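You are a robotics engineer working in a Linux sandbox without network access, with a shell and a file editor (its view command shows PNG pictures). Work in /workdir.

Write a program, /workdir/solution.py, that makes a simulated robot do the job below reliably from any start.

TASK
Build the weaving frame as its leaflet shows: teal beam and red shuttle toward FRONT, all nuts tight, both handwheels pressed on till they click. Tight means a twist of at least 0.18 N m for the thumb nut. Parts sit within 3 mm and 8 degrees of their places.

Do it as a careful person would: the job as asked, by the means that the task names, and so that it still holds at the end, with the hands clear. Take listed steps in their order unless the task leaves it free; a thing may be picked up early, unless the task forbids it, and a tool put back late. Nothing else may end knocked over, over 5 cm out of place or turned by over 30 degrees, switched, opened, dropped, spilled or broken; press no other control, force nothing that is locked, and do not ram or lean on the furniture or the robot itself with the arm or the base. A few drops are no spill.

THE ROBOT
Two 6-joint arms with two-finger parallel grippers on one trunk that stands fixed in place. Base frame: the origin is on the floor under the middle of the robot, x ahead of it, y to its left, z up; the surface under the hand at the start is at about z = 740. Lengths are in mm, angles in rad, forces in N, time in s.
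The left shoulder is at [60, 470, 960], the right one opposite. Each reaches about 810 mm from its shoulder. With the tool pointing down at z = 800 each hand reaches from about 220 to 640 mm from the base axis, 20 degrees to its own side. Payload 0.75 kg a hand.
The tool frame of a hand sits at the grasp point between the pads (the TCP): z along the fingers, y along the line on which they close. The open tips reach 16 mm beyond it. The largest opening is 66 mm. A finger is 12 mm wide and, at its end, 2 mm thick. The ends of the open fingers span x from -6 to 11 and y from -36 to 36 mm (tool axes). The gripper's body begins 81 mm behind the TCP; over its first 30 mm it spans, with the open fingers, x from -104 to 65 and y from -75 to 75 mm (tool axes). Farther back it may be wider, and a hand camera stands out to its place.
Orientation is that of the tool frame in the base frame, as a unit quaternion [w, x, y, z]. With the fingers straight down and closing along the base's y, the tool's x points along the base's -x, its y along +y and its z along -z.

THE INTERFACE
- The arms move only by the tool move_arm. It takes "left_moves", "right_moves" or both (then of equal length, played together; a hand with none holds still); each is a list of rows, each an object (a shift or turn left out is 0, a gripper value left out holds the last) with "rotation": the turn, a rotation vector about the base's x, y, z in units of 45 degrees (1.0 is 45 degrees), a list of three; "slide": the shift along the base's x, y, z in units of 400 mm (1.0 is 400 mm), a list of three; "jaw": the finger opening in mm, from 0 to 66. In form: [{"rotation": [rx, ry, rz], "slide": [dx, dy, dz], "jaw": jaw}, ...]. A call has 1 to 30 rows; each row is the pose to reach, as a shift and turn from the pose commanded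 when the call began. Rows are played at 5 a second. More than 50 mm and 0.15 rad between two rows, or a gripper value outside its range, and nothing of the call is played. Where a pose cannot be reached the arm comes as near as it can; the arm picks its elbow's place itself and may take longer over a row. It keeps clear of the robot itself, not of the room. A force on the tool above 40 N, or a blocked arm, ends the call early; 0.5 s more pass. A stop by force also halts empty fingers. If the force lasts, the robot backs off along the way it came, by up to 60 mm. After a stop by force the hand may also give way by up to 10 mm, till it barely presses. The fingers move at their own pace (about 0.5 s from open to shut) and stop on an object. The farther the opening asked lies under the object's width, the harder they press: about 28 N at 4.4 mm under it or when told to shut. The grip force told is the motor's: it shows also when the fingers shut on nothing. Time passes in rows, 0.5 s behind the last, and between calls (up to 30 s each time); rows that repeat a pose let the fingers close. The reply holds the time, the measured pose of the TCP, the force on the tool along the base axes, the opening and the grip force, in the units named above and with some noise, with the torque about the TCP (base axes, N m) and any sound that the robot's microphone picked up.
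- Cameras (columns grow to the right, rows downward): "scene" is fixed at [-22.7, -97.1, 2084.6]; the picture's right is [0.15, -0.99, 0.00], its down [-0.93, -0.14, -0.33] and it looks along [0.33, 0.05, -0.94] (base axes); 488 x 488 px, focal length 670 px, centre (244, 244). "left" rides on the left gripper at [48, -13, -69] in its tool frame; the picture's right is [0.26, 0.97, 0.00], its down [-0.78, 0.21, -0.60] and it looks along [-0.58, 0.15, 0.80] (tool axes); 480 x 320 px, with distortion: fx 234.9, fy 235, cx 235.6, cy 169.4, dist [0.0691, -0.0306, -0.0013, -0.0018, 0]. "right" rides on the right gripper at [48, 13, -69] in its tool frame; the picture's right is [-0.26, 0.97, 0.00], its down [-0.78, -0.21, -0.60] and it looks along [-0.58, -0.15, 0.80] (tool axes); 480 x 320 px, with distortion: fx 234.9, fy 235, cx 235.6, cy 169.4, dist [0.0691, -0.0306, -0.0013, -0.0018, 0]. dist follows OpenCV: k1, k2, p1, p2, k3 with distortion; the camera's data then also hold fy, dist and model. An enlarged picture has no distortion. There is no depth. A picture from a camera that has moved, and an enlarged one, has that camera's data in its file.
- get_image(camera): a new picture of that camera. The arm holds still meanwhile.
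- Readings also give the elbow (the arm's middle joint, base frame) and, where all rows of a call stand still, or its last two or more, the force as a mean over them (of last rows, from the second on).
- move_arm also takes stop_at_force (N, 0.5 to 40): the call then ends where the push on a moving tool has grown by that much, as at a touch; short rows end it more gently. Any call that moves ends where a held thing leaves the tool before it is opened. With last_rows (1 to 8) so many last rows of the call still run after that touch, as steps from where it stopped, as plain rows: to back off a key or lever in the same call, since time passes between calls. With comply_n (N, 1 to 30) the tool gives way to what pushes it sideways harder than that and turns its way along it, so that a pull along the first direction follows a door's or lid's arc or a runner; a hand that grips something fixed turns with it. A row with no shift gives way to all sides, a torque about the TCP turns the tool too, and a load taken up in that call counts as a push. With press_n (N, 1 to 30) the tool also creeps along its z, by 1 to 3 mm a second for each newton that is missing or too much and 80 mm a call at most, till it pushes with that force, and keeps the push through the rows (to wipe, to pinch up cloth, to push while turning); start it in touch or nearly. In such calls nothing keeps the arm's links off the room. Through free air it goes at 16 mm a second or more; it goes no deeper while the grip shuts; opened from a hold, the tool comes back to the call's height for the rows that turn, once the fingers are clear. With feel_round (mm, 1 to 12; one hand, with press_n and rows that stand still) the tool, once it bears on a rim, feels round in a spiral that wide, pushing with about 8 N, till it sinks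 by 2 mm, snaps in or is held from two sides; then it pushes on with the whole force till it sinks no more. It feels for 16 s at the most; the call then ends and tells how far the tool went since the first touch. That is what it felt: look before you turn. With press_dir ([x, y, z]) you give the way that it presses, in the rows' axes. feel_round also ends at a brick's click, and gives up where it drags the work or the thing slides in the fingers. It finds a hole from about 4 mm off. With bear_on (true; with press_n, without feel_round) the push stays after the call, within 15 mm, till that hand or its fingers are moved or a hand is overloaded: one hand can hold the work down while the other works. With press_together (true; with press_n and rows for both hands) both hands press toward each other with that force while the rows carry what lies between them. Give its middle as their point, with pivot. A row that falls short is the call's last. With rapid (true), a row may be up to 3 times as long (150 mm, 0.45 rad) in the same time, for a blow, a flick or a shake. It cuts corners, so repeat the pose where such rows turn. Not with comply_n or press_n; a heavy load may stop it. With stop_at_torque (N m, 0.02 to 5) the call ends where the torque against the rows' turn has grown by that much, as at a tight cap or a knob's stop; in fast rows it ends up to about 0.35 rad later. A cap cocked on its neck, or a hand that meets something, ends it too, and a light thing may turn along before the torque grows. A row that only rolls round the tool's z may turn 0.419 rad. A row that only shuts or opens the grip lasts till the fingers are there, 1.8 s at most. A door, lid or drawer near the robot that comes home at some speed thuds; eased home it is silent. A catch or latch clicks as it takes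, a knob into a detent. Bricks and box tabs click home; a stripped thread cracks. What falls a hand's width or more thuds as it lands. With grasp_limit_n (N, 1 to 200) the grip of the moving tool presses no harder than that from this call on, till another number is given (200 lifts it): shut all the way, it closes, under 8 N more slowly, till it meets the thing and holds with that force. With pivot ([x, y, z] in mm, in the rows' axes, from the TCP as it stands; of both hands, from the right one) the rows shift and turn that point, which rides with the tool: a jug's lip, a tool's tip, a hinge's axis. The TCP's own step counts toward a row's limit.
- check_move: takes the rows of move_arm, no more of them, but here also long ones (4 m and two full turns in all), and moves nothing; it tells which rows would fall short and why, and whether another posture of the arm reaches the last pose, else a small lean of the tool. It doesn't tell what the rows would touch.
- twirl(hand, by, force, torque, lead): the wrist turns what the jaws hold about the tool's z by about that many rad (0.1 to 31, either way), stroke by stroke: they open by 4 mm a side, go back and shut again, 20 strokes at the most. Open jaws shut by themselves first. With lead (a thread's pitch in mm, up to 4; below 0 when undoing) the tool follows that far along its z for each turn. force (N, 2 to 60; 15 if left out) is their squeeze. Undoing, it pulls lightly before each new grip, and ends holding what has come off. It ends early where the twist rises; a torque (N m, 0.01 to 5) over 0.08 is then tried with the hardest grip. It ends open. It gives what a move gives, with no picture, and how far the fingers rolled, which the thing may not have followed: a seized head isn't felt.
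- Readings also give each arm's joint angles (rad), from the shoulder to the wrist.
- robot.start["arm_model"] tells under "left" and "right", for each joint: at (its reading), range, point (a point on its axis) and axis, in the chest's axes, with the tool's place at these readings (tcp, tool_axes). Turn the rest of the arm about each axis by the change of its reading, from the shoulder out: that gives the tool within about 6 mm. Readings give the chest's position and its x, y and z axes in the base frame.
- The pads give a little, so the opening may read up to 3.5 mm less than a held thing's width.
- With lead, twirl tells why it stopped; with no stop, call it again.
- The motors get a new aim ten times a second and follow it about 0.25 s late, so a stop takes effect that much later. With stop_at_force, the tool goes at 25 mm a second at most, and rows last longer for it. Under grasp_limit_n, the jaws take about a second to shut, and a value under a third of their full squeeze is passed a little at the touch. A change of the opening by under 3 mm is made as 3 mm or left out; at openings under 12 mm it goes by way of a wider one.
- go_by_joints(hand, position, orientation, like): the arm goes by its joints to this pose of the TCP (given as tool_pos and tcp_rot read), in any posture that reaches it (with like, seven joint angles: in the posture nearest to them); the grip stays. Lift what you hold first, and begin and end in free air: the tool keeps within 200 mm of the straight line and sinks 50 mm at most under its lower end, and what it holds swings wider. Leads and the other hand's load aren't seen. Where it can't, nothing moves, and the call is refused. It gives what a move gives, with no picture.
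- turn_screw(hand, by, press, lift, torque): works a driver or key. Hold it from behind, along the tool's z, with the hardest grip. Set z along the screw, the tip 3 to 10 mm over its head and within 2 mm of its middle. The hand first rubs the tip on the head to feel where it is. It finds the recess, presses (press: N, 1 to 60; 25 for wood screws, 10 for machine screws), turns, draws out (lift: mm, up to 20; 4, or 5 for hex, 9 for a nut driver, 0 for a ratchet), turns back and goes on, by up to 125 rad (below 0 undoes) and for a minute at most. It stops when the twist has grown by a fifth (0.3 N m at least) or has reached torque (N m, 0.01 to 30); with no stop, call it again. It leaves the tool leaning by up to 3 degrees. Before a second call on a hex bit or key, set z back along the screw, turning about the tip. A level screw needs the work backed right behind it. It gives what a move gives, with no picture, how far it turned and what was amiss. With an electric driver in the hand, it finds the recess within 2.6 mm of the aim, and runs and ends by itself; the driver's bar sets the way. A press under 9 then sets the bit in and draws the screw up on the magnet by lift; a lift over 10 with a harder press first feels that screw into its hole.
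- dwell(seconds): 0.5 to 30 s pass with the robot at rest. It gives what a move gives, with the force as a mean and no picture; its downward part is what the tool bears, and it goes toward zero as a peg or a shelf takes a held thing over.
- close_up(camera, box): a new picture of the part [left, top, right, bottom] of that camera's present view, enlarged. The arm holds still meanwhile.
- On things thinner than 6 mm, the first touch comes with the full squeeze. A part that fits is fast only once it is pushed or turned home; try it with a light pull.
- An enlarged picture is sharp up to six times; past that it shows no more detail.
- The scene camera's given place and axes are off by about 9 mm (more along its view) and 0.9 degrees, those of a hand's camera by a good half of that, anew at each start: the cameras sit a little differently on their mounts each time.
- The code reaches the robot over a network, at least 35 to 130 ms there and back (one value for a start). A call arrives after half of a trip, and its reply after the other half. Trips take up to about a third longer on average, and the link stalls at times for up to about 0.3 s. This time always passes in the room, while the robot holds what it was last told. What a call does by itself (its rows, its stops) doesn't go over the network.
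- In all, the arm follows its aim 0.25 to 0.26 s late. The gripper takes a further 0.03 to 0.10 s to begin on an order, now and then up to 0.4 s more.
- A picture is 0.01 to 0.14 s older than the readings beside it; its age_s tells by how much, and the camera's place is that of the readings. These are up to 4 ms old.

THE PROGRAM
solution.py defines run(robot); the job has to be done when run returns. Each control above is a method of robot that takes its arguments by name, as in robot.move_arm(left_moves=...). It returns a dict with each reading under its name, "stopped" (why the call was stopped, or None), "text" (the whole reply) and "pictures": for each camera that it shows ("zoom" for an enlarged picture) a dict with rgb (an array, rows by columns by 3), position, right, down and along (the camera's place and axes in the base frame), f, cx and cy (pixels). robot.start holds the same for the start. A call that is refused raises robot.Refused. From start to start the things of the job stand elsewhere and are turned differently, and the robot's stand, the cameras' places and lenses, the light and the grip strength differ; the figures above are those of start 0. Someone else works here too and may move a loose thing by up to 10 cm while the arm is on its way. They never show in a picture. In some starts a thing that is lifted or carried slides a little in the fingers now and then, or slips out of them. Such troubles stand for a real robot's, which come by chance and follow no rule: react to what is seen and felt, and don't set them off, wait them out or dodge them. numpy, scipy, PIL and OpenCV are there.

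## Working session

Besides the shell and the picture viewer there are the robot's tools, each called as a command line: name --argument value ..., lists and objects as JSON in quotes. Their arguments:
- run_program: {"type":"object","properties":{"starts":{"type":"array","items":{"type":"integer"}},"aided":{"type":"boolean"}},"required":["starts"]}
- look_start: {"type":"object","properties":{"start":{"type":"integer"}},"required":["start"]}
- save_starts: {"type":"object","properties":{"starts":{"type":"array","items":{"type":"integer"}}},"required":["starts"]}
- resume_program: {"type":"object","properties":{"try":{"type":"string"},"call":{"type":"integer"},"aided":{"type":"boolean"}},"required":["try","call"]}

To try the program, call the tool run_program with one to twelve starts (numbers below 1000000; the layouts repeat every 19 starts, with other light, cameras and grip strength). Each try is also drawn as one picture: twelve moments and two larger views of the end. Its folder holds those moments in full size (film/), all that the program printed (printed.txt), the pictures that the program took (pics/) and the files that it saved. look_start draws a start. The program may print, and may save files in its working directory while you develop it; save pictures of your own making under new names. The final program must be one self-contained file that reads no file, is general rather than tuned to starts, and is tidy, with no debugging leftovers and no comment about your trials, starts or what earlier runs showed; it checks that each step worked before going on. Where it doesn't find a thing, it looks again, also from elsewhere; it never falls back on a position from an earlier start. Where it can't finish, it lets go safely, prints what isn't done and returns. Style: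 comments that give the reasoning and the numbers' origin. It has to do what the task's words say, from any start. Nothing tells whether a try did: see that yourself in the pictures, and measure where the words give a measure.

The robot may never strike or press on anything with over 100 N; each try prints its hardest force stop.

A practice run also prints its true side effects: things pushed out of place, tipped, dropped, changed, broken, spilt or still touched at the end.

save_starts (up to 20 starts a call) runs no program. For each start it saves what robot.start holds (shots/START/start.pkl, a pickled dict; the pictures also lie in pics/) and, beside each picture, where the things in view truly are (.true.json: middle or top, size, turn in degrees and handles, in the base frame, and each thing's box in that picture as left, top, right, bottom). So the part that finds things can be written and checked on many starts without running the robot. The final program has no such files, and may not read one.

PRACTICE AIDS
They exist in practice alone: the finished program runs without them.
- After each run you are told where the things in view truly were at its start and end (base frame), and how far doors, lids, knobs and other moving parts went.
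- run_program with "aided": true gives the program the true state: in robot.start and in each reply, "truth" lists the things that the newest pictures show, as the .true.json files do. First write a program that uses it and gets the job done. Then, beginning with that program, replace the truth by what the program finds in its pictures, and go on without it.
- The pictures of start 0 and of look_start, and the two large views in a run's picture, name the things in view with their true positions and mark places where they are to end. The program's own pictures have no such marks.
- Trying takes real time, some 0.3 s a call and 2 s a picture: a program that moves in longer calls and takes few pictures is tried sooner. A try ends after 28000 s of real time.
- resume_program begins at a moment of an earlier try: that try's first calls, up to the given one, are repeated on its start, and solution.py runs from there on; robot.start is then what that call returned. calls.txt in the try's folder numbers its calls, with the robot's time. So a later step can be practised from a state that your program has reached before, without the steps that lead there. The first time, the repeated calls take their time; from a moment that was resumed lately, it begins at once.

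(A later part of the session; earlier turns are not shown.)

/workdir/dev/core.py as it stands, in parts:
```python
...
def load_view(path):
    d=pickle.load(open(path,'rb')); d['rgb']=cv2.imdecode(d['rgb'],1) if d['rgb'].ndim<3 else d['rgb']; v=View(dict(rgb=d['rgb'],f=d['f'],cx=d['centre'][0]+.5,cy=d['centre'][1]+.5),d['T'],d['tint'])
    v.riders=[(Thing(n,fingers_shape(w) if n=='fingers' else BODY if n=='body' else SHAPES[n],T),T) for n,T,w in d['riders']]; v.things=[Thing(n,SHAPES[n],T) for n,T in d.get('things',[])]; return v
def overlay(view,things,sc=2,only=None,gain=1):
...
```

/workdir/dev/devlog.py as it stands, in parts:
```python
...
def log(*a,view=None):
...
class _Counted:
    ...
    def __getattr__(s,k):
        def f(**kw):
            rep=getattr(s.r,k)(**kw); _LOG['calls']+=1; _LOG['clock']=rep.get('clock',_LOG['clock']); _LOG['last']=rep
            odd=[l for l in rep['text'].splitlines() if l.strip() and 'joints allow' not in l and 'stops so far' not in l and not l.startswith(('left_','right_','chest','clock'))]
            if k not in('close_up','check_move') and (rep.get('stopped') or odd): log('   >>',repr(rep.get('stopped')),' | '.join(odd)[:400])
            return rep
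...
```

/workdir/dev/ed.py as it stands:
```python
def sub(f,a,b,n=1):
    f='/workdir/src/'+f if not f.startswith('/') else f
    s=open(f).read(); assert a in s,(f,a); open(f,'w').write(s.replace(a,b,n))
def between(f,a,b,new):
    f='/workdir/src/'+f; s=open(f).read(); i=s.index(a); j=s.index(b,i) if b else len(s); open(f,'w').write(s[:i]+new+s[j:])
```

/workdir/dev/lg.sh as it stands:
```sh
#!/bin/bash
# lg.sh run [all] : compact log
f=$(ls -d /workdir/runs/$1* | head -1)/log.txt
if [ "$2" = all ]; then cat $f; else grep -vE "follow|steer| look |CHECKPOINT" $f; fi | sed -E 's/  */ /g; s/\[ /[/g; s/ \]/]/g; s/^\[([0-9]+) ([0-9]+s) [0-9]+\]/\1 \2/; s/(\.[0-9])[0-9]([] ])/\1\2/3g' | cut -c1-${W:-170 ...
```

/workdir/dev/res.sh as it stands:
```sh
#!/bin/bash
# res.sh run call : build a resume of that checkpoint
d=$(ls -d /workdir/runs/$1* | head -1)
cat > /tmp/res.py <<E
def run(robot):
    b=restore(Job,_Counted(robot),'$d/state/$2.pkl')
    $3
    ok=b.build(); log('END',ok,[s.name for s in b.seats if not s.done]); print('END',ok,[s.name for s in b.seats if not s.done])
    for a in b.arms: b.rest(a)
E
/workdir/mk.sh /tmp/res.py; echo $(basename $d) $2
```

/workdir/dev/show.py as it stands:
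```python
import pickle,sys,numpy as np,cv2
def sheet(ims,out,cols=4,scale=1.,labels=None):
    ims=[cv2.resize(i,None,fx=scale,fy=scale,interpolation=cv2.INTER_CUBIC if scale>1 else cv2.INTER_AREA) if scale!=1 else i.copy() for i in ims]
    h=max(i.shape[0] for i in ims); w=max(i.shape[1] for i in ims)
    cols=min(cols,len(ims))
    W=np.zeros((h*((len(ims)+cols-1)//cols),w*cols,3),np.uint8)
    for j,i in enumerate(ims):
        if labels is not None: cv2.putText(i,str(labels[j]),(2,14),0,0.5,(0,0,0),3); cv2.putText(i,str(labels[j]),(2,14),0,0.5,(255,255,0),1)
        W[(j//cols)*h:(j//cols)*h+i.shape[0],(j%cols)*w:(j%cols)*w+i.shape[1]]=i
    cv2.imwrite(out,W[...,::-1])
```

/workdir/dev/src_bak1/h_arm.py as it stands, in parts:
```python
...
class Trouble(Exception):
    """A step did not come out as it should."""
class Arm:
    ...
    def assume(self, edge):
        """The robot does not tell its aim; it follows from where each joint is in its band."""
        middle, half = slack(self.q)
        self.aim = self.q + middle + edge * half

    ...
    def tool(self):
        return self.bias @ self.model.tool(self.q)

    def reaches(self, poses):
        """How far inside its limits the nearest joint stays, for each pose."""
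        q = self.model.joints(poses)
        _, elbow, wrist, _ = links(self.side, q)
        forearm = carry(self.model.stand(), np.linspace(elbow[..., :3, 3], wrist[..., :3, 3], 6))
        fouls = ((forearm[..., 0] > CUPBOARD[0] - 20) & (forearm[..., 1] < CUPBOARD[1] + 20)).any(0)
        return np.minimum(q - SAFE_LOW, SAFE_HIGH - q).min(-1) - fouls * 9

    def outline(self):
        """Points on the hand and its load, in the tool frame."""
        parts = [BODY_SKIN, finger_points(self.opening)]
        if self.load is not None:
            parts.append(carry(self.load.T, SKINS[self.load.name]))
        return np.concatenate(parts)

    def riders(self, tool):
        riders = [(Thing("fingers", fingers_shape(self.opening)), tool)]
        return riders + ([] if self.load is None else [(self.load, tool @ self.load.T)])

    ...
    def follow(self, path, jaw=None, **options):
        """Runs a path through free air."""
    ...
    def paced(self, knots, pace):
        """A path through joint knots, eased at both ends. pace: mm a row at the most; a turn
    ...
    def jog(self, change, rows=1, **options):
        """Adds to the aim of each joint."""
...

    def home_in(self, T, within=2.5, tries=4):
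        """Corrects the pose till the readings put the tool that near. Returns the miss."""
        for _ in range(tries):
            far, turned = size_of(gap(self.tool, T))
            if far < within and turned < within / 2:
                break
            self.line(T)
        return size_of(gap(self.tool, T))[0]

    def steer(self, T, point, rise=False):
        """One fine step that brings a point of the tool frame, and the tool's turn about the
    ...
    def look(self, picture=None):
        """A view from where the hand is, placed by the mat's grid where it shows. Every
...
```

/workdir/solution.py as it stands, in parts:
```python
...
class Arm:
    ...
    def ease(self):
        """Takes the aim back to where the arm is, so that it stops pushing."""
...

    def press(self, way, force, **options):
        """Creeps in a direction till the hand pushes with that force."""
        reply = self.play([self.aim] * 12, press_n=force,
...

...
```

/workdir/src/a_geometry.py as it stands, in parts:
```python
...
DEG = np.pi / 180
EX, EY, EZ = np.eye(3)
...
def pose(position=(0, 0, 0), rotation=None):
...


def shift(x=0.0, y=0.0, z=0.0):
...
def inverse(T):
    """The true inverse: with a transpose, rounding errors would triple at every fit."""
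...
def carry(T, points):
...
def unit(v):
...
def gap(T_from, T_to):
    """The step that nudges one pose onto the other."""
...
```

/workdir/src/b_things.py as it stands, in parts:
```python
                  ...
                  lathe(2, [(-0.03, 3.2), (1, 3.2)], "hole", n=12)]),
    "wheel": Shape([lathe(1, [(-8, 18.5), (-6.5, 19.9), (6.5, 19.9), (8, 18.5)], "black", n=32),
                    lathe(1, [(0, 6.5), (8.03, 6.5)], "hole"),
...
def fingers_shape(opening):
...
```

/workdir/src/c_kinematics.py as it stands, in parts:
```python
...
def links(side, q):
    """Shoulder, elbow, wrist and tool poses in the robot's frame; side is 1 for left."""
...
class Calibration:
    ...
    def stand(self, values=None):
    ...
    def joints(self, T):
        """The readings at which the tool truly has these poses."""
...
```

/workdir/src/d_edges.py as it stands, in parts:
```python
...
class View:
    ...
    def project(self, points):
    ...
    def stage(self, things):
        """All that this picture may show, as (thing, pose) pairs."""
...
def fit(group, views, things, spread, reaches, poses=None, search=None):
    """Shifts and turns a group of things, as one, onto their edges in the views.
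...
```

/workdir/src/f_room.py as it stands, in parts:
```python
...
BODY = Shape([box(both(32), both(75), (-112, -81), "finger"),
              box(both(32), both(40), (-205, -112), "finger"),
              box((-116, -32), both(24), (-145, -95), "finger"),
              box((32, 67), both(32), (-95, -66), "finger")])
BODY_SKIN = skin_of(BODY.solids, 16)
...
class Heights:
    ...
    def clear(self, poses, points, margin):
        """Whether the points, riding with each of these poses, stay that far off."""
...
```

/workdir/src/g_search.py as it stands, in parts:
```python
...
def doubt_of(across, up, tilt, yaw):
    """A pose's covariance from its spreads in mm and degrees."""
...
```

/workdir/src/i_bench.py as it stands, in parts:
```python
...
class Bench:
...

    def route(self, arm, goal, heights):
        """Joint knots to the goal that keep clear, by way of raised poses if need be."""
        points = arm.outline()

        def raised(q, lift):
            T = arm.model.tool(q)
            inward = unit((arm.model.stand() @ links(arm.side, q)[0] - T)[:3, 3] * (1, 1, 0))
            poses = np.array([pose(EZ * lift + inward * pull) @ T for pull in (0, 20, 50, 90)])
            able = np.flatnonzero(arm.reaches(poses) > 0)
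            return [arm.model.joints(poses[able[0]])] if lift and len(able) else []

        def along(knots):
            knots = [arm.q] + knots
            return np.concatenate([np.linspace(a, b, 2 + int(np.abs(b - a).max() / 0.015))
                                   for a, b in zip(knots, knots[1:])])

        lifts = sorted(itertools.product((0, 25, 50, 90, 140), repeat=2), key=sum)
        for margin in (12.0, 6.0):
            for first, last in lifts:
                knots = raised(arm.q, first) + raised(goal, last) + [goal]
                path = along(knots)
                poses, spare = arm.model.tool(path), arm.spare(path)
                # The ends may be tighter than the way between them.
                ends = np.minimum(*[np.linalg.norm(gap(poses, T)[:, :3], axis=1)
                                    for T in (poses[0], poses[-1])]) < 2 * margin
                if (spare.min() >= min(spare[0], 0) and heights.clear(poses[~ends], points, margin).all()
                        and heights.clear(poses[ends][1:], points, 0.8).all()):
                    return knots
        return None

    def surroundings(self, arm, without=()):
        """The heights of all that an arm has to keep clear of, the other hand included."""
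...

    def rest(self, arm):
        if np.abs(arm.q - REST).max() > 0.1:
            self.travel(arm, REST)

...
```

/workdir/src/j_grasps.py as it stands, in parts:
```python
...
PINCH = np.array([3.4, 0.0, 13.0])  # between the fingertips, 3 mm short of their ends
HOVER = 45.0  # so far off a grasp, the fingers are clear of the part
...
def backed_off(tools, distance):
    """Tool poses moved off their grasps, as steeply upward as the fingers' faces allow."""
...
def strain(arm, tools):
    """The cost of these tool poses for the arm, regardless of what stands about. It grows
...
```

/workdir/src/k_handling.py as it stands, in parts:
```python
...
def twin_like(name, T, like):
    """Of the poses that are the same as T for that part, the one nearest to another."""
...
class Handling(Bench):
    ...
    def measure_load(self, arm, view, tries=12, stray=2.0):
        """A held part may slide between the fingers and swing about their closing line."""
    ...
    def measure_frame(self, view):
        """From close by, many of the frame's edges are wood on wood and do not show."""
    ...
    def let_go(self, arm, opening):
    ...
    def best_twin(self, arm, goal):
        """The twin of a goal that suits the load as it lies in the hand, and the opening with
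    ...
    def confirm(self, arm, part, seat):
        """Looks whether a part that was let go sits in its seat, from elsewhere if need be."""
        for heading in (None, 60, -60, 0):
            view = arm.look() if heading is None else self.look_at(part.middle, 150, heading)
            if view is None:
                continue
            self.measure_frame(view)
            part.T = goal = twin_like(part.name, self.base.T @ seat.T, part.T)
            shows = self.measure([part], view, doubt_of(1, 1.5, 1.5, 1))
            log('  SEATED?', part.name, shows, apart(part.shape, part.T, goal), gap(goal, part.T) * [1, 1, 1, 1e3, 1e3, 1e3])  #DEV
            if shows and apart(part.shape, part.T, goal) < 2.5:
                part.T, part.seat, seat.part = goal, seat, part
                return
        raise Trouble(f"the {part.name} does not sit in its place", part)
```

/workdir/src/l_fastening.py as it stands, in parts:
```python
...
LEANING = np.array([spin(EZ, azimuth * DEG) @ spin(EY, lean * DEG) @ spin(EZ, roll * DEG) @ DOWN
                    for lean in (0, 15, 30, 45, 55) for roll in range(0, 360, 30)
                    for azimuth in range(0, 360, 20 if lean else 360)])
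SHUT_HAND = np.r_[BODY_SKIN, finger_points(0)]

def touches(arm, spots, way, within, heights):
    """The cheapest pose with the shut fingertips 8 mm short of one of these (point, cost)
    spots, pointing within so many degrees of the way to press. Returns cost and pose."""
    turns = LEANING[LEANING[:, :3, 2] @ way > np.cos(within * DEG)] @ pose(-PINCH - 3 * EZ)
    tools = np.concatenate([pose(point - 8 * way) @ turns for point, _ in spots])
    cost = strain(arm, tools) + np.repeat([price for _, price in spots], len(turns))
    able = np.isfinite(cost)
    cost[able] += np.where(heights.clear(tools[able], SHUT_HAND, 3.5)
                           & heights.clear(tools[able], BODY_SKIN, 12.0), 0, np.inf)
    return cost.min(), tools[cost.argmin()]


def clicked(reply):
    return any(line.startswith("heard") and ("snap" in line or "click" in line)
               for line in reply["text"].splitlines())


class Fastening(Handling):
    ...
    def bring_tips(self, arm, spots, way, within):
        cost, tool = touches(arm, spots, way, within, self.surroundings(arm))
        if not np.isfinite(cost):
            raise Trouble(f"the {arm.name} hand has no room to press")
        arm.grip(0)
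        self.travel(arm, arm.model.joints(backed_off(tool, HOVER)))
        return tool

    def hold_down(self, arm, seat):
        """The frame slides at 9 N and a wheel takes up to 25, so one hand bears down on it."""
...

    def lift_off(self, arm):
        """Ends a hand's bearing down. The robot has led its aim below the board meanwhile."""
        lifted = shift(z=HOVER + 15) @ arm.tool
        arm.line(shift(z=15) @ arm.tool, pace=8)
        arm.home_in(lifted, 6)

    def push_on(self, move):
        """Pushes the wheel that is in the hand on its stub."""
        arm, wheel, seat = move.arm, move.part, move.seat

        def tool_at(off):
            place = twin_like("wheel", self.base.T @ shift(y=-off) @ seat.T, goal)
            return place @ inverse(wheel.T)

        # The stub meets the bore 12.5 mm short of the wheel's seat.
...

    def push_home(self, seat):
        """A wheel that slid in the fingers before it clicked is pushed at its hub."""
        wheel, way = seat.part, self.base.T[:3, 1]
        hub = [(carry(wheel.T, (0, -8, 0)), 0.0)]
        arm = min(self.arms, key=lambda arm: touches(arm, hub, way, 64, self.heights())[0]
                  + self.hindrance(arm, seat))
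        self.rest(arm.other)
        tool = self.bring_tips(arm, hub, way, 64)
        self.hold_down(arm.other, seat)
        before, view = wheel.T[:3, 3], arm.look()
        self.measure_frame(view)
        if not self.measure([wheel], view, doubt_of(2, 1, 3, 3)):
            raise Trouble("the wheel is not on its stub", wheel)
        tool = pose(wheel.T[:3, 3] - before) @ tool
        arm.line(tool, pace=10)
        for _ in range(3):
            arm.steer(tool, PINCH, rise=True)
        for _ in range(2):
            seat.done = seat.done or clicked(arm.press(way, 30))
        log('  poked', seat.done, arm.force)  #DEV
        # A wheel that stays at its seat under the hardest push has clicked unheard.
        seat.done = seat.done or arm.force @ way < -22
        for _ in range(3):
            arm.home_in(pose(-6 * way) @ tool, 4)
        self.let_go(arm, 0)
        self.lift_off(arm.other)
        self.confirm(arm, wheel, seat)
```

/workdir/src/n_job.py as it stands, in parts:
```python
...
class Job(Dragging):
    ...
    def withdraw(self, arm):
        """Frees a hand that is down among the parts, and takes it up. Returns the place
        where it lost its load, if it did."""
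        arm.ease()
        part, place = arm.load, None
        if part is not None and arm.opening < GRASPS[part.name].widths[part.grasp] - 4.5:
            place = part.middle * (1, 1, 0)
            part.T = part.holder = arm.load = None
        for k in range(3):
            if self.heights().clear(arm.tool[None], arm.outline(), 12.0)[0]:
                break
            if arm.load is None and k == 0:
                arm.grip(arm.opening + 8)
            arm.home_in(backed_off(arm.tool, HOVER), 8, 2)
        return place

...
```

```bash
cd /workdir; sed -i "s/'joints allow' not in l and/'joints allow' not in l and 'stops so far' not in l and/" dev/devlog.py; W=330 dev/lg.sh 039 all | awk '$1>=783 && $1<=849' | grep -v "stops so far" | cut -c1-330 | grep -v CHECKP | grep -vE "steer" | head -80; grep "^\[843" runs/039_start8/log.txt | cut -c1-600
```

```text
783 1176s follow right 5 [0.2 0.49 0.52 -4.9 2.6 5.2] [0.0 -0. -2.4]
784 1176s #16 look right True [0.7 -0.2 0.3 0.2 1.4 0.8] 3
784 1176s measure wheel 1 tries 0 0.76 [-0.05 -0.8 -1.6 -56.4 -2.3 -5.0]
785 1178s follow right 7 [0.38 1.91 1.6 3.4 -2.0 -4.3] [-3.4 -2.6 1.2]
787 1183s follow left 18 [0.63 -1.01 -0.4 -0.1 1.0 -3.] [-2.1 3.8 1.1]
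788 1185s follow left 8 [-0.03 2.54 0.3 1.3 2.2 8.2] [-2.1 1.3 1.1]
789 1188s holding [-6.14 9.56 24.1]
790 1188s #17 look right True [-0.1 0.2 0.2 -0.9 -0.9 0.7] 1
790 1188s measure wheel 1 tries 0 0.92 [-0.07 -0.0 -0.0 -1.9 -1.3 -0.6]
790 1188s measure base 13 tries 0 0.32 [0.06 -0.9 0.0 0.0 -0.0 -2.2]
791 1189s follow right 1 [-0.35 2.11 -1.3 0.6 1.4 0.8] [-2.7 -4.0 1.7]
792 1190s follow right 1 [0.57 -1.55 -0.8 -0.5 1.5 -0.1] [-2.8 -3.1 1.4]
798 1212s >> None the right tool went since the first touch: [-1.8, 1.3, -2.0]
799 1212s #18 look right True [-0.4 0.7 0.6 -0.1 -0.6 1.8] 8
799 1212s measure base 13 tries 0 0.53 [0.24 0.0 0.0 -0.0 0. 1.0]
799 1212s measure wheel 1 tries 9 0.68 [2.96 4.2 7.6 295.7 -28.0 33.8]
799 1212s pushed False [0.37 3.26 7.7] [7.6 -11.4 0.2]
800 1215s follow right 8 [0.71 -16.67 -8.4 -54.9 7.6 7.3] [11.3 -1.4 -5.8]
801 1217s follow right 4 [0.86 -15.47 -8.1 -42.2 17.8 -6.4] [21.3 15.7 1.2]
802 1218s follow right 3 [33.4 1.05 10. 53.96 -55.0 -46.5] [0.1 1.4 2.]
803 1219s follow right 4 [0.76 -0.45 0.1 2.3 -4.9 -3.7] [-3.0 -2.7 0.6]
804 1219s #19 look right True [-0.6 -0.2 -0.2 -1.1 -0.3 1.5] 4
804 1219s measure wheel 1 tries 1 0.93 [-3.24 -5.5 -5.4 -126.3 17.3 -9.8]
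804 1219s measure base 13 tries 0 0.65 [-1.66 -1.4 0.0 0.1 -0.3 -30.4]
805 1221s follow right 5 [0.81 -2.04 0.0 -1.7 4.4 -8.9] [3.4 4.5 -0.9]
806 1222s follow right 1 [0.74 0.32 -0.6 0.0 -0.8 -0.5] [2. 2.5 -1.9]
808 1241s >> None the right tool went since the first touch: [0.2, 1.8, -0.4]
809 1241s #20 look right True [-0.5 0.1 0.4 0.4 -0.4 0.4] 2
809 1241s measure base 13 tries 0 0.71 [1.17 0.4 -0.0 0.1 0.0 -5.5]
809 1241s measure wheel 1 tries 0 0.76 [-0.47 -0.9 0.1 56.3 -13.9 3.0]
809 1241s pushed False [2.68 -13.05 -5.9] [-2.6 -10.6 -1.7]
810 1243s follow right 4 [-1.38 -9.35 -1.3 -19.5 21.0 -0.1] [6.7 4.2 -7.0]
811 1243s follow right 1 [3.42 -6.3 -8.1 -13.09 2.8 -15.6] [4. 3.4 -2.2]
812 1244s follow right 1 [4.55 -3.24 -0.1 -3.4 1.7 -8.9] [1.1 0.6 1.2]
813 1245s follow right 1 [0.22 0.84 0.7 8.0 -3.6 0.2] [-3.2 -3.5 0.2]
814 1245s #21 look right True [-1. 0.2 0.1 -0.3 -1.5 1.3] 5
814 1245s measure wheel 1 tries 0 0.96 [0.09 0.1 -0.1 17.6 -5.2 8.2]
814 1245s measure base 13 tries 0 0.65 [-1.2 -0.84 0.0 -0.1 -0.0 9.6]
815 1246s follow right 1 [-0.84 1.68 0.7 -5.4 -2.2 7.4] [-3.7 -4.0 0.6]
816 1247s follow right 1 [-0.79 -0.72 -0.0 0.7 3.7 1.1] [-2.5 -3.9 0.4]
817 1251s >> 'stopped in row 12 (right hand): it sank and bears again, or is held from two sides; the commanded pose is now the measured one' the right tool went since the first touch: [1.1, 8.5, -0.7] | stopped in row 12 (right hand): it sank and bears again, or is held from two sides; the commanded pose is now the measured one
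818 1251s #22 look right True [-0.8 0.3 0.5 1.2 -1. 1.5] 4
818 1251s measure base 13 tries 0 0.62 [0.99 0.7 0.0 -0.0 -0.1 -5.6]
818 1251s measure wheel 1 tries 0 0.81 [-0.21 -0.2 0.3 42.4 -16.8 3.6]
818 1251s pushed False [-0.39 -2.73 -0.9] [0.2 0.2 2.9]
820 1254s follow right 6 [0.34 1.13 3.2 2.8 -6.0 1.6] [-1.1 0. -2.2]
821 1255s follow left 4 [0.7 -0.51 14.67 -4.8 -1.7 -6.7] [3.2 -5.5 6.6]
822 1257s follow left 5 [9.28 -10.93 22.6 -53.7 -36.2 10.1] [-0.4 -0.3 -2.2]
823 1258s follow left 4 [-0.55 -0.11 1.0 1.4 0.5 -0.5] [0.8 -0.9 -2.1]
823 1258s TROUBLE no free way for the left arm
827 1264s follow right 5 [0.03 0.94 0.5 0.8 -1.9 4.5] [0.4 -0.7 -0.9]
828 1269s follow right 22 [-1.03 -0.38 -1.0 0.3 -4.2 -3.8] [1.0 2.2 2.1]
829 1272s follow left 14 [-0.6 -1.79 -0.52 -2.3 -2.1 -1.0] [-3.5 6. -2.2]
830 1272s #23 look left True [-0.3 -0.1 -0.6 0.1 0.6 1.4] 3
830 1272s measure base 14 tries 0 0.9 [-0.53 -0.92 0.0 0.0 -0.0 5.8]
831 1276s follow left 14 [-0.65 -0.66 -2.3 1.3 -0.7 0.9] [0.6 -1.5 0.2]
833 1280s follow right 12 [2.65 -1.77 1.6 -4.8 -0.3 -5.2] [-3.5 -2.6 0.5]
835 1286s follow left 18 [1.68 1.6 0.19 0.6 -0.9 -5.0] [-1.1 3.7 0.7]
836 1288s follow left 8 [0.5 0.3 1.23 -2.18 1.1 6.1] [-0.6 -0.6 2.]
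837 1291s holding [-6.74 8.75 25.0]
838 1291s #24 look right True [-1.1 0.5 0.2 -0.6 -1.5 0.2] 7
838 1291s measure base 14 tries 0 0.49 [0.16 -0.4 -0.0 0.0 0.1 3.3]
838 1291s measure wheel 1 tries 6 0.64 [-0.15 0.2 -2.3 -34.7 73.9 52.0]
839 1293s follow right 7 [-2.2 0.87 -2.38 -4.0 -2.3 8.1] [-2.8 -2.4 1.4]
843 1298s poked True [-1.31 -2.6 0.91]
844 1300s follow right 4 [-0.41 -1.81 0.8 -2.5 2.0 1.2] [3.5 3.6 -1.8]
846 1302s follow right 6 [0.38 1.49 0.5 1.3 0.3 1.7] [3.4 3.0 -1.6]
847 1304s follow left 4 [0.17 -0.43 3.3 -6.1 -3.8 -1.2] [-0.0 0.6 -2.6]
848 1305s follow left 5 [-0.43 -0.36 0.9 1.4 3.3 -2.1] [-0.9 0.5 -2.9]
849 1305s #25 look right True [-0.5 0.1 0.1 -0.4 -0.9 -0.2] 1
849 1305s measure base 14 tries 0 0.48 [0.36 0.8 -0.0 0.0 0.1 -2.0]
849 1305s measure wheel 1 tries 0 0.78 [-0.71 -1.4 -1.9 -10.9 1.2 -3.6]
849 1305s SEATED? wheel True 2.78 [-0.71 -1.4 -1.9 -10.6 2.5 -3.6]
[843 1298s 1834]    >> 'stopped in row 9 (right hand): the force on the tool passed its limit at 40 N (the readings are from after the stop); the commanded pose is now the measured one' heard: snap | stops so far: 1, the hardest at 40 N | stopped in row 9 (right hand): the force on the tool passed its limit at 40 N (the readings are from after the stop); the commanded pose is now the measured one
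[843 1298s 1834]   poked True [-1.31 -2.6   0.91]
```

```bash
cd /workdir/dev; cat > t45.py <<'EOF'
from core import *
run=glob.glob('/workdir/runs/'+sys.argv[1]+'*')[0]; ims=[]; name=sys.argv[2]
for n in sys.argv[3:]:
    v=load_view(f'{run}/views/{int(n):03d}.pkl')
    c=[(t,T) for t,T in v.stage(v.things) if t.name==name]
    t,T=min(c,key=lambda p:np.linalg.norm(p[1][:3,3]-carry(v.T,(0,0,100))))
    P,_,m=fit([t],[v],v.things,doubt_of(1.5,1.5,2,2),(6.,3.,1.5),[T]); print(n,round(m,2),(gap(T,P[0])*[1,1,1,1e3,1e3,1e3]).round(1),P[0][:3,3].round(1))
    t.T=P[0]; v.riders=[(a,P[0] if a is t else b) for a,b in v.riders]
    u=v.project(P[0][:3,3]).astype(int); h=75
    ov=overlay(v,v.things,sc=3,gain=1.6,only=[name])
    ov=np.pad(ov,((300,300),(300,300),(0,0))); ims.append(ov[300+3*(u[1]-h):300+3*(u[1]+h),300+3*(u[0]-h):300+3*(u[0]+h)])
sheet(ims,'/workdir/pics/a.png',cols=3,labels=sys.argv[3:])
EOF
python t45.py 039 wheel 15 17 18 25 26 28
```

```text
15 0.69 [ 0.6  0.7  1.1 37.8  7.9 12.1] [-133.3 -149.4   24. ]
17 0.92 [-0.1 -0.  -0.1 -2.  -2.4 -0.8] [  -8.3 -118.    46.3]
18 0.52 [ -0.3  -0.5  -0.3  37.7 -12.4   5. ] [ -6.7 -95.5  47.1]
25 0.77 [  0.7   1.8   0.3 -16.5   8.6  15.1] [ -8.3 -97.8  44.4]
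26 0.58 [ -0.    0.   -0.6 -16.6   6.4 -11.8] [ -8.4 -98.   44.8]
28 0.77 [ 0.3  0.4 -0.4  0.7 -3.7  1.9] [ -8.4 -98.5  45.2]
```

View /workdir/pics/a.png

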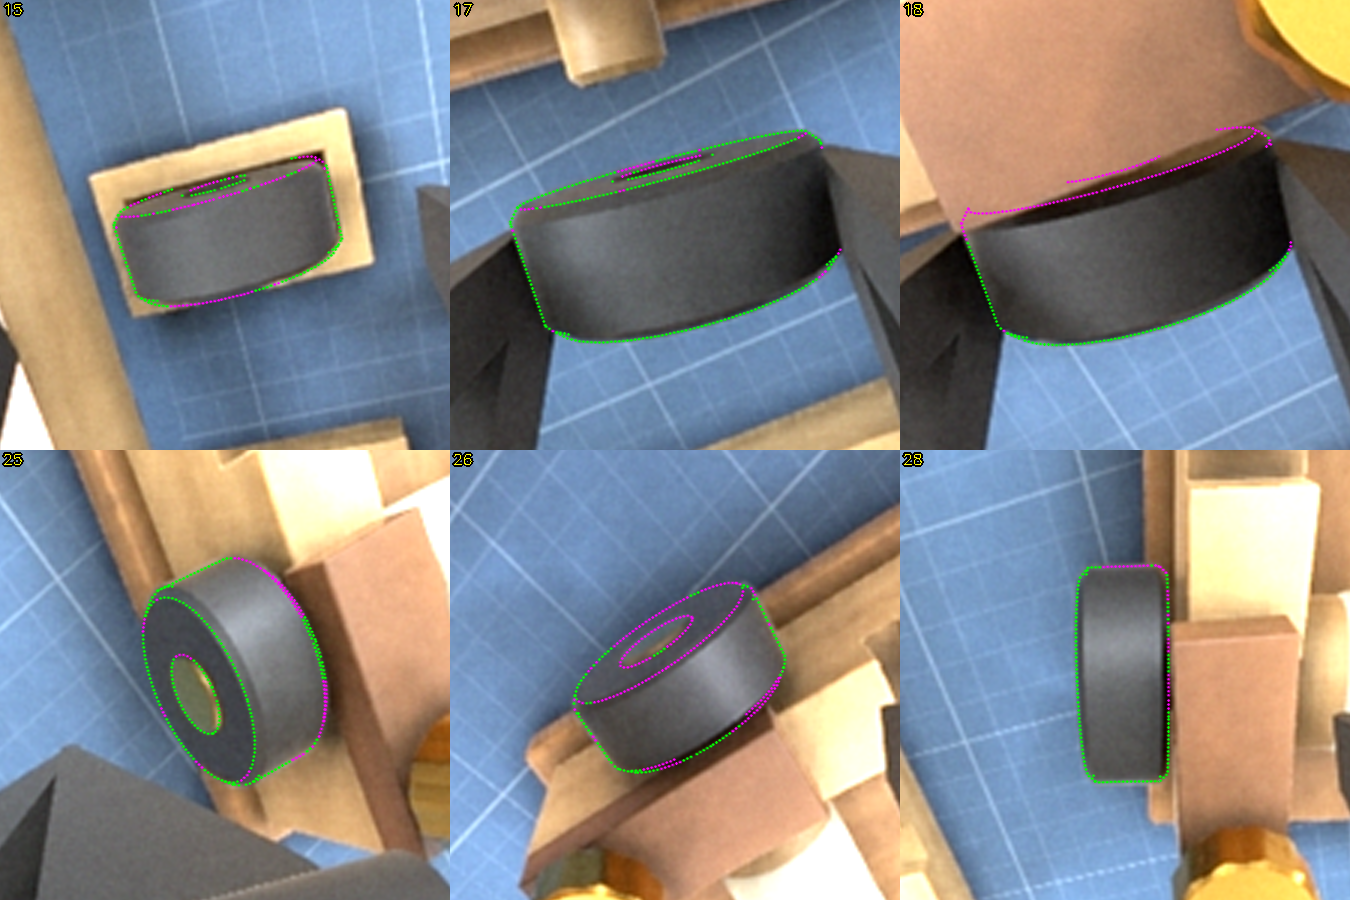

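```bash
cd /workdir/dev; python - <<'EOF'
from ed import *
sub('b_things.py','(-8, 18.5), (-6.5, 19.9), (6.5, 19.9), (8, 18.5)','(-8, 18.4), (-6.5, 19.75), (6.5, 19.75), (8, 18.4)')
sub('h_arm.py','''    def riders(self, tool):''','''    def off_other(self, poses, points):
        """How near these points of the tool frame come to the other hand, at each pose."""
        T = inverse(self.other.tool) @ poses
        moved = points[::3] @ T[:, :3, :3].swapaxes(1, 2) + T[:, None, :3, 3]
        beyond = [np.maximum(solid.corners.min(0) - moved, moved - solid.corners.max(0)).clip(0)
                  for solid in BODY.solids + fingers_shape(self.other.opening).solids]
        return np.linalg.norm(beyond, axis=-1).min((0, 2))

    def riders(self, tool):''')
between('i_bench.py','    def route(self','    def rest(self','''    def route(self, arm, goal):
        """Joint knots to the goal that keep clear, by way of raised poses if need be."""
        points, heights = arm.outline(), self.heights()

        def raised(q, lift):
            T = arm.model.tool(q)
            inward = unit((arm.model.stand() @ links(arm.side, q)[0] - T)[:3, 3] * (1, 1, 0))
            poses = np.array([pose(EZ * lift + inward * pull) @ T for pull in (0, 20, 50, 90)])
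            able = np.flatnonzero(arm.reaches(poses) > 0)
            return [arm.model.joints(poses[able[0]])] if lift and len(able) else []

        lifts = sorted(itertools.product((0, 25, 50, 90, 140), repeat=2), key=sum)
        for margin, (first, last) in itertools.product((12.0, 6.0), lifts):
            knots = [arm.q] + raised(arm.q, first) + raised(goal, last) + [goal]
            path = np.concatenate([np.linspace(a, b, 2 + int(np.abs(b - a).max() / 0.015))
                                   for a, b in zip(knots, knots[1:])])
            poses, spare = arm.model.tool(path), arm.spare(path)
            # The ends may be tighter than the way between them, and straight up is always out.
            starting, ending = (np.linalg.norm(gap(poses, T)[:, :3], axis=1) < 2 * margin
                                for T in (poses[0], poses[-1]))
            if (spare.min() >= min(spare[0] - 0.01, 0)
                    and heights.clear(poses[~starting & ~ending], points, margin).all()
                    and heights.clear(poses[ending | starting & (first == 0)], points, 0.8).all()):
                apart = arm.off_other(poses, points)
                if apart.min() >= min(apart[[0, -1]].min() - 3, 2 * margin):
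                    return knots[1:]
        raise Trouble(f"no free way for the {arm.name} arm")

    def travel(self, arm, goal, jaw=None):
        """Takes an arm to these joint readings through free air."""
        knots = self.route(arm, goal)
        arm.bias = pose()
        reply = arm.follow(arm.paced(knots, 36 if arm.load is None else 26), jaw)
        if reply["stopped"] or np.abs(arm.q - goal).max() > 0.08:
            log('travel', arm.q - goal)  #DEV
            raise Trouble(f"the {arm.name} arm was held up on its way")

''')
between('l_fastening.py','def touches','def clicked','''def touches(arm, spots, way, within, heights, alone=True):
    """The cheapest pose with the shut fingertips 8 mm short of one of these (point, cost)
    spots, pointing within so many degrees of the way to press. Returns cost and pose."""
    turns = LEANING[LEANING[:, :3, 2] @ way > np.cos(within * DEG)] @ pose(-PINCH - 3 * EZ)
    tools = np.concatenate([pose(point - 8 * way) @ turns for point, _ in spots])
    cost = strain(arm, tools) + np.repeat([price for _, price in spots], len(turns))
    able = np.isfinite(cost)
    able[able] = heights.clear(tools[able], SHUT_HAND, 3.5) & heights.clear(tools[able], BODY_SKIN, 12.0)
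    if not alone:
        # The other hand has yet to come 25 mm nearer.
        apart = np.minimum(*[arm.off_other(backed_off(tools[able], off), SHUT_HAND) for off in (0, HOVER)])
        cost[able] += np.where(apart > 35, np.clip(1 - apart / 80, 0, 1), np.inf)
    cost[~able] = np.inf
    return cost.min(), tools[cost.argmin()]


''')
sub('l_fastening.py','touches(arm, spots, way, within, self.surroundings(arm))','touches(arm, spots, way, within, self.heights(), alone=False)')
between('l_fastening.py','    def push_on','    def push_home','''    def shove(self, arm):
        """Pushes toward the frame, harder each time, till a click is heard."""
        return any(clicked(arm.press(self.base.T[:3, 1], force)) for force in (19, 25, 29))

    def push_on(self, move):
        """Pushes the wheel that is in the hand on its stub."""
        arm, wheel, seat = move.arm, move.part, move.seat

        def tool_at(short):
            place = twin_like("wheel", self.base.T @ shift(y=-short) @ seat.T, goal)
            return place @ inverse(wheel.T)

        def off():
            return (inverse(self.base.T @ seat.T) @ wheel.world)[:3, 3]

        # The stub meets the bore 12.5 mm short of the wheel's seat.
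        goal, opening = self.best_twin(arm, self.base.T @ seat.T)
        self.travel(arm, arm.model.joints(tool_at(24)))
        self.hold_down(arm.other, seat)
        for _ in range(4):
            view = arm.look()
            self.measure_load(arm, view)
            self.measure_frame(view)
            arm.home_in(tool_at(17), 2, 3)
            for _ in range(5):
                if np.linalg.norm(off()[::2]) < 0.8:
                    break
                arm.steer(tool_at(-off()[1]), wheel.T[:3, 3], rise=True)
            seat.done = clicked(arm.press(self.base.T[:3, 1], 5))
            log('  touched', off(), arm.force)  #DEV
            if off()[1] < -9 and np.linalg.norm(off()[::2]) < 5:  # it stands on the stub's rim
                seat.done = clicked(arm.press(self.base.T[:3, 1], 12, feel_round=3))
                log('  felt', off(), arm.force)  #DEV
            if off()[1] > -8 and np.linalg.norm(off()[::2]) < 4:
                break
            arm.home_in(pose(self.base.T[:3, 1] * (-22 - off()[1])) @ arm.tool, 4)
        else:
            raise Trouble("the wheel does not go on its stub")
        seat.done = seat.done or self.shove(arm)
        log('  pushed', seat.done, off(), arm.force)  #DEV
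        arm.relax()
        self.let_go(arm, opening + 6)
        wheel.T = twin_like("wheel", self.base.T @ seat.T, wheel.T)
        wheel.seat, seat.part = seat, wheel
        self.lift_off(arm.other)
        if seat.done:
            self.confirm(arm, wheel, seat)

''')
between('l_fastening.py','        for _ in range(2):\n            seat.done = seat.done or clicked','        self.let_go(arm, 0)','''        # A wheel that stays at its seat under the hardest push has clicked unheard.
        seat.done = self.shove(arm) or arm.force @ way < -22
        log('  poked', seat.done, arm.force)  #DEV
        arm.relax()
        arm.home_in(pose(-6 * way) @ tool, 4)
''')
between('l_fastening.py','    def lift_off','    def shove','''    def lift_off(self, arm):
        """Ends a hand's bearing down."""
        arm.relax()
        arm.home_in(shift(z=HOVER + 15) @ arm.tool, 6)

''')
sub('h_arm.py','''    def home_in(''','''    def relax(self):
        """After a press the aim lies an unknown way beyond the hand: it is drawn back, by 1 mm
        for each newton at a time, till the hand bears no more than friction accounts for."""
        for _ in range(12):
            if np.linalg.norm(self.force) < 6:
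                break
            self.jog(self.model.joints(pose(self.force.clip(-20, 20)) @ self.model.tool(self.q)) - self.q)
        self.assume(0)

    def home_in(''')
sub('k_handling.py','apart(part.shape, part.T, goal) < 2.5:','apart(part.shape, part.T, goal) < 4:')
sub('n_job.py','''        arm.ease()
        part, place''','''        arm.ease()
        arm.relax()
        part, place''')
EOF
cd ..; grep -n "surroundings" src/*; ls runs/039_start8/state | tr '\n' ' '; dev/res.sh 039_start8 774
```

```text
669.pkl 678.pkl 704.pkl 774.pkl 823.pkl 830.pkl 856.pkl 864.pkl 894.pkl 896.pkl 898.pkl 039_start8 774
```

resume_program --try "039_start8" --call 774

```text
start 8: the program ran to its end; ended at 1644 s after 225 calls; force stops 0; side effects: none; picture: runs/040_start8/film.png
truly, at the start (base frame, mm): frame base middle [415.0, 20.0, 790.0], turned -90.0 degrees; frame side middle [420.0, 175.0, 771.0], turned -91.0 degrees; frame side middle [420.0, 237.0, 771.0], turned -89.0 degrees; teal cloth beam middle [407.0, -232.0, 771.0], turned 0.0 degrees; cream warp beam middle [473.0, -232.0, 771.0], turned 0.0 degrees; bearing cap middle [320.0, 298.0, 760.0], turned -103.0 degrees; bearing cap middle [505.0, 404.0, 750.0], turned 76.0 degrees; bearing cap middle [397.0, 361.0, 760.0], turned 168.0 degrees; bearing cap middle [523.0, 290.0, 759.0], turned -51.0 degrees; heddle middle [528.0, -225.0, 796.0], turned -90.0 degrees; shed stick middle [352.0, -225.0, 773.0], turned -90.0 degrees; red stick shuttle middle [305.0, -225.0, 773.0], turned -90.0 degrees; handwheel middle [246.0, -130.0, 772.0], turned -161.0 degrees; handwheel middle [246.0, -200.0, 772.0], turned -161.0 degrees; thumb nut middle [255.0, 290.0, 757.0],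 turned -90.0 degrees; thumb nut middle [255.0, 228.0, 757.0], turned -90.0 degrees
truly, at the end (base frame, mm): frame base middle [325.0, 20.0, 790.0], turned -106.0 degrees; frame side middle [305.0, -47.0, 787.0], turned -106.0 degrees; frame side middle [345.0, 88.0, 787.0], turned -106.0 degrees; teal cloth beam middle [260.0, 32.0, 796.0], turned -16.0 degrees; cream warp beam middle [386.0, -4.0, 796.0], turned -15.0 degrees; bearing cap middle [228.0, -25.0, 813.0], turned 74.0 degrees; bearing cap middle [382.0, -70.0, 813.0], turned -103.0 degrees; bearing cap middle [267.0, 109.0, 813.0], turned 73.0 degrees; bearing cap middle [421.0, 65.0, 813.0], turned -106.0 degrees; heddle middle [528.0, -225.0, 796.0], turned -90.0 degrees; shed stick middle [352.0, -225.0, 773.0], turned -90.0 degrees; red stick shuttle middle [305.0, -225.0, 773.0], turned -90.0 degrees; handwheel middle [361.0, -91.0, 794.0], turned 19.0 degrees; handwheel middle [246.0, -200.0, 772.0], turned -161.0 degrees; thumb nut middle [397.0, -73.0, 830.0], turned -26.0 degrees; thumb nut middle [435.0, 62.0, 830.0], turned 4.0 degrees
the wheel does not sit in its place
not to be found: wheel
not to be found: wheel
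not to be found: wheel
not to be found: wheel
END False ['wheel', 'wheel', 'heddle', 'shuttle', 'shed stick']
```

```bash
cd /workdir; W=130 dev/lg.sh 040 | grep -E "stroke|TROUBLE|>>|MOVE|PLAN|SEATED|pushed|poked|holding|dragged|END|peck|touched|felt|lowered" | head -90
```

```text
774 0s MOVE wheel right 3.46 to [66. -89.] lean [0. 0.26 -0.9]
789 1189s holding [-6.55 8.85 23.6]
793 1194s touched [0.57 -2.01 -0.4] [-3.6 -7.7 6.0]
795 1200s >> None heard: snap
795 1200s pushed True [1.8 3.06 -3.96] [-17.6 -27.4 17.0]
801 1205s >> None heard: pop
810 1214s SEATED? wheel False 0.0 [0. 0. 0. 0. 0. 0.]
814 1226s SEATED? wheel False 0.0 [0. 0. 0. 0. 0. 0.]
816 1232s SEATED? wheel False 0.0 [0. 0. 0. 0. 0. 0.]
818 1236s SEATED? wheel False 0.0 [0. 0. 0. 0. 0. 0.]
818 1236s TROUBLE the wheel does not sit in its place
866 1344s TROUBLE not to be found: wheel
911 1446s TROUBLE not to be found: wheel
955 1546s TROUBLE not to be found: wheel
998 1641s TROUBLE not to be found: wheel
998 1641s END False ['wheel', 'wheel', 'heddle', 'shuttle', 'shed stick']
```

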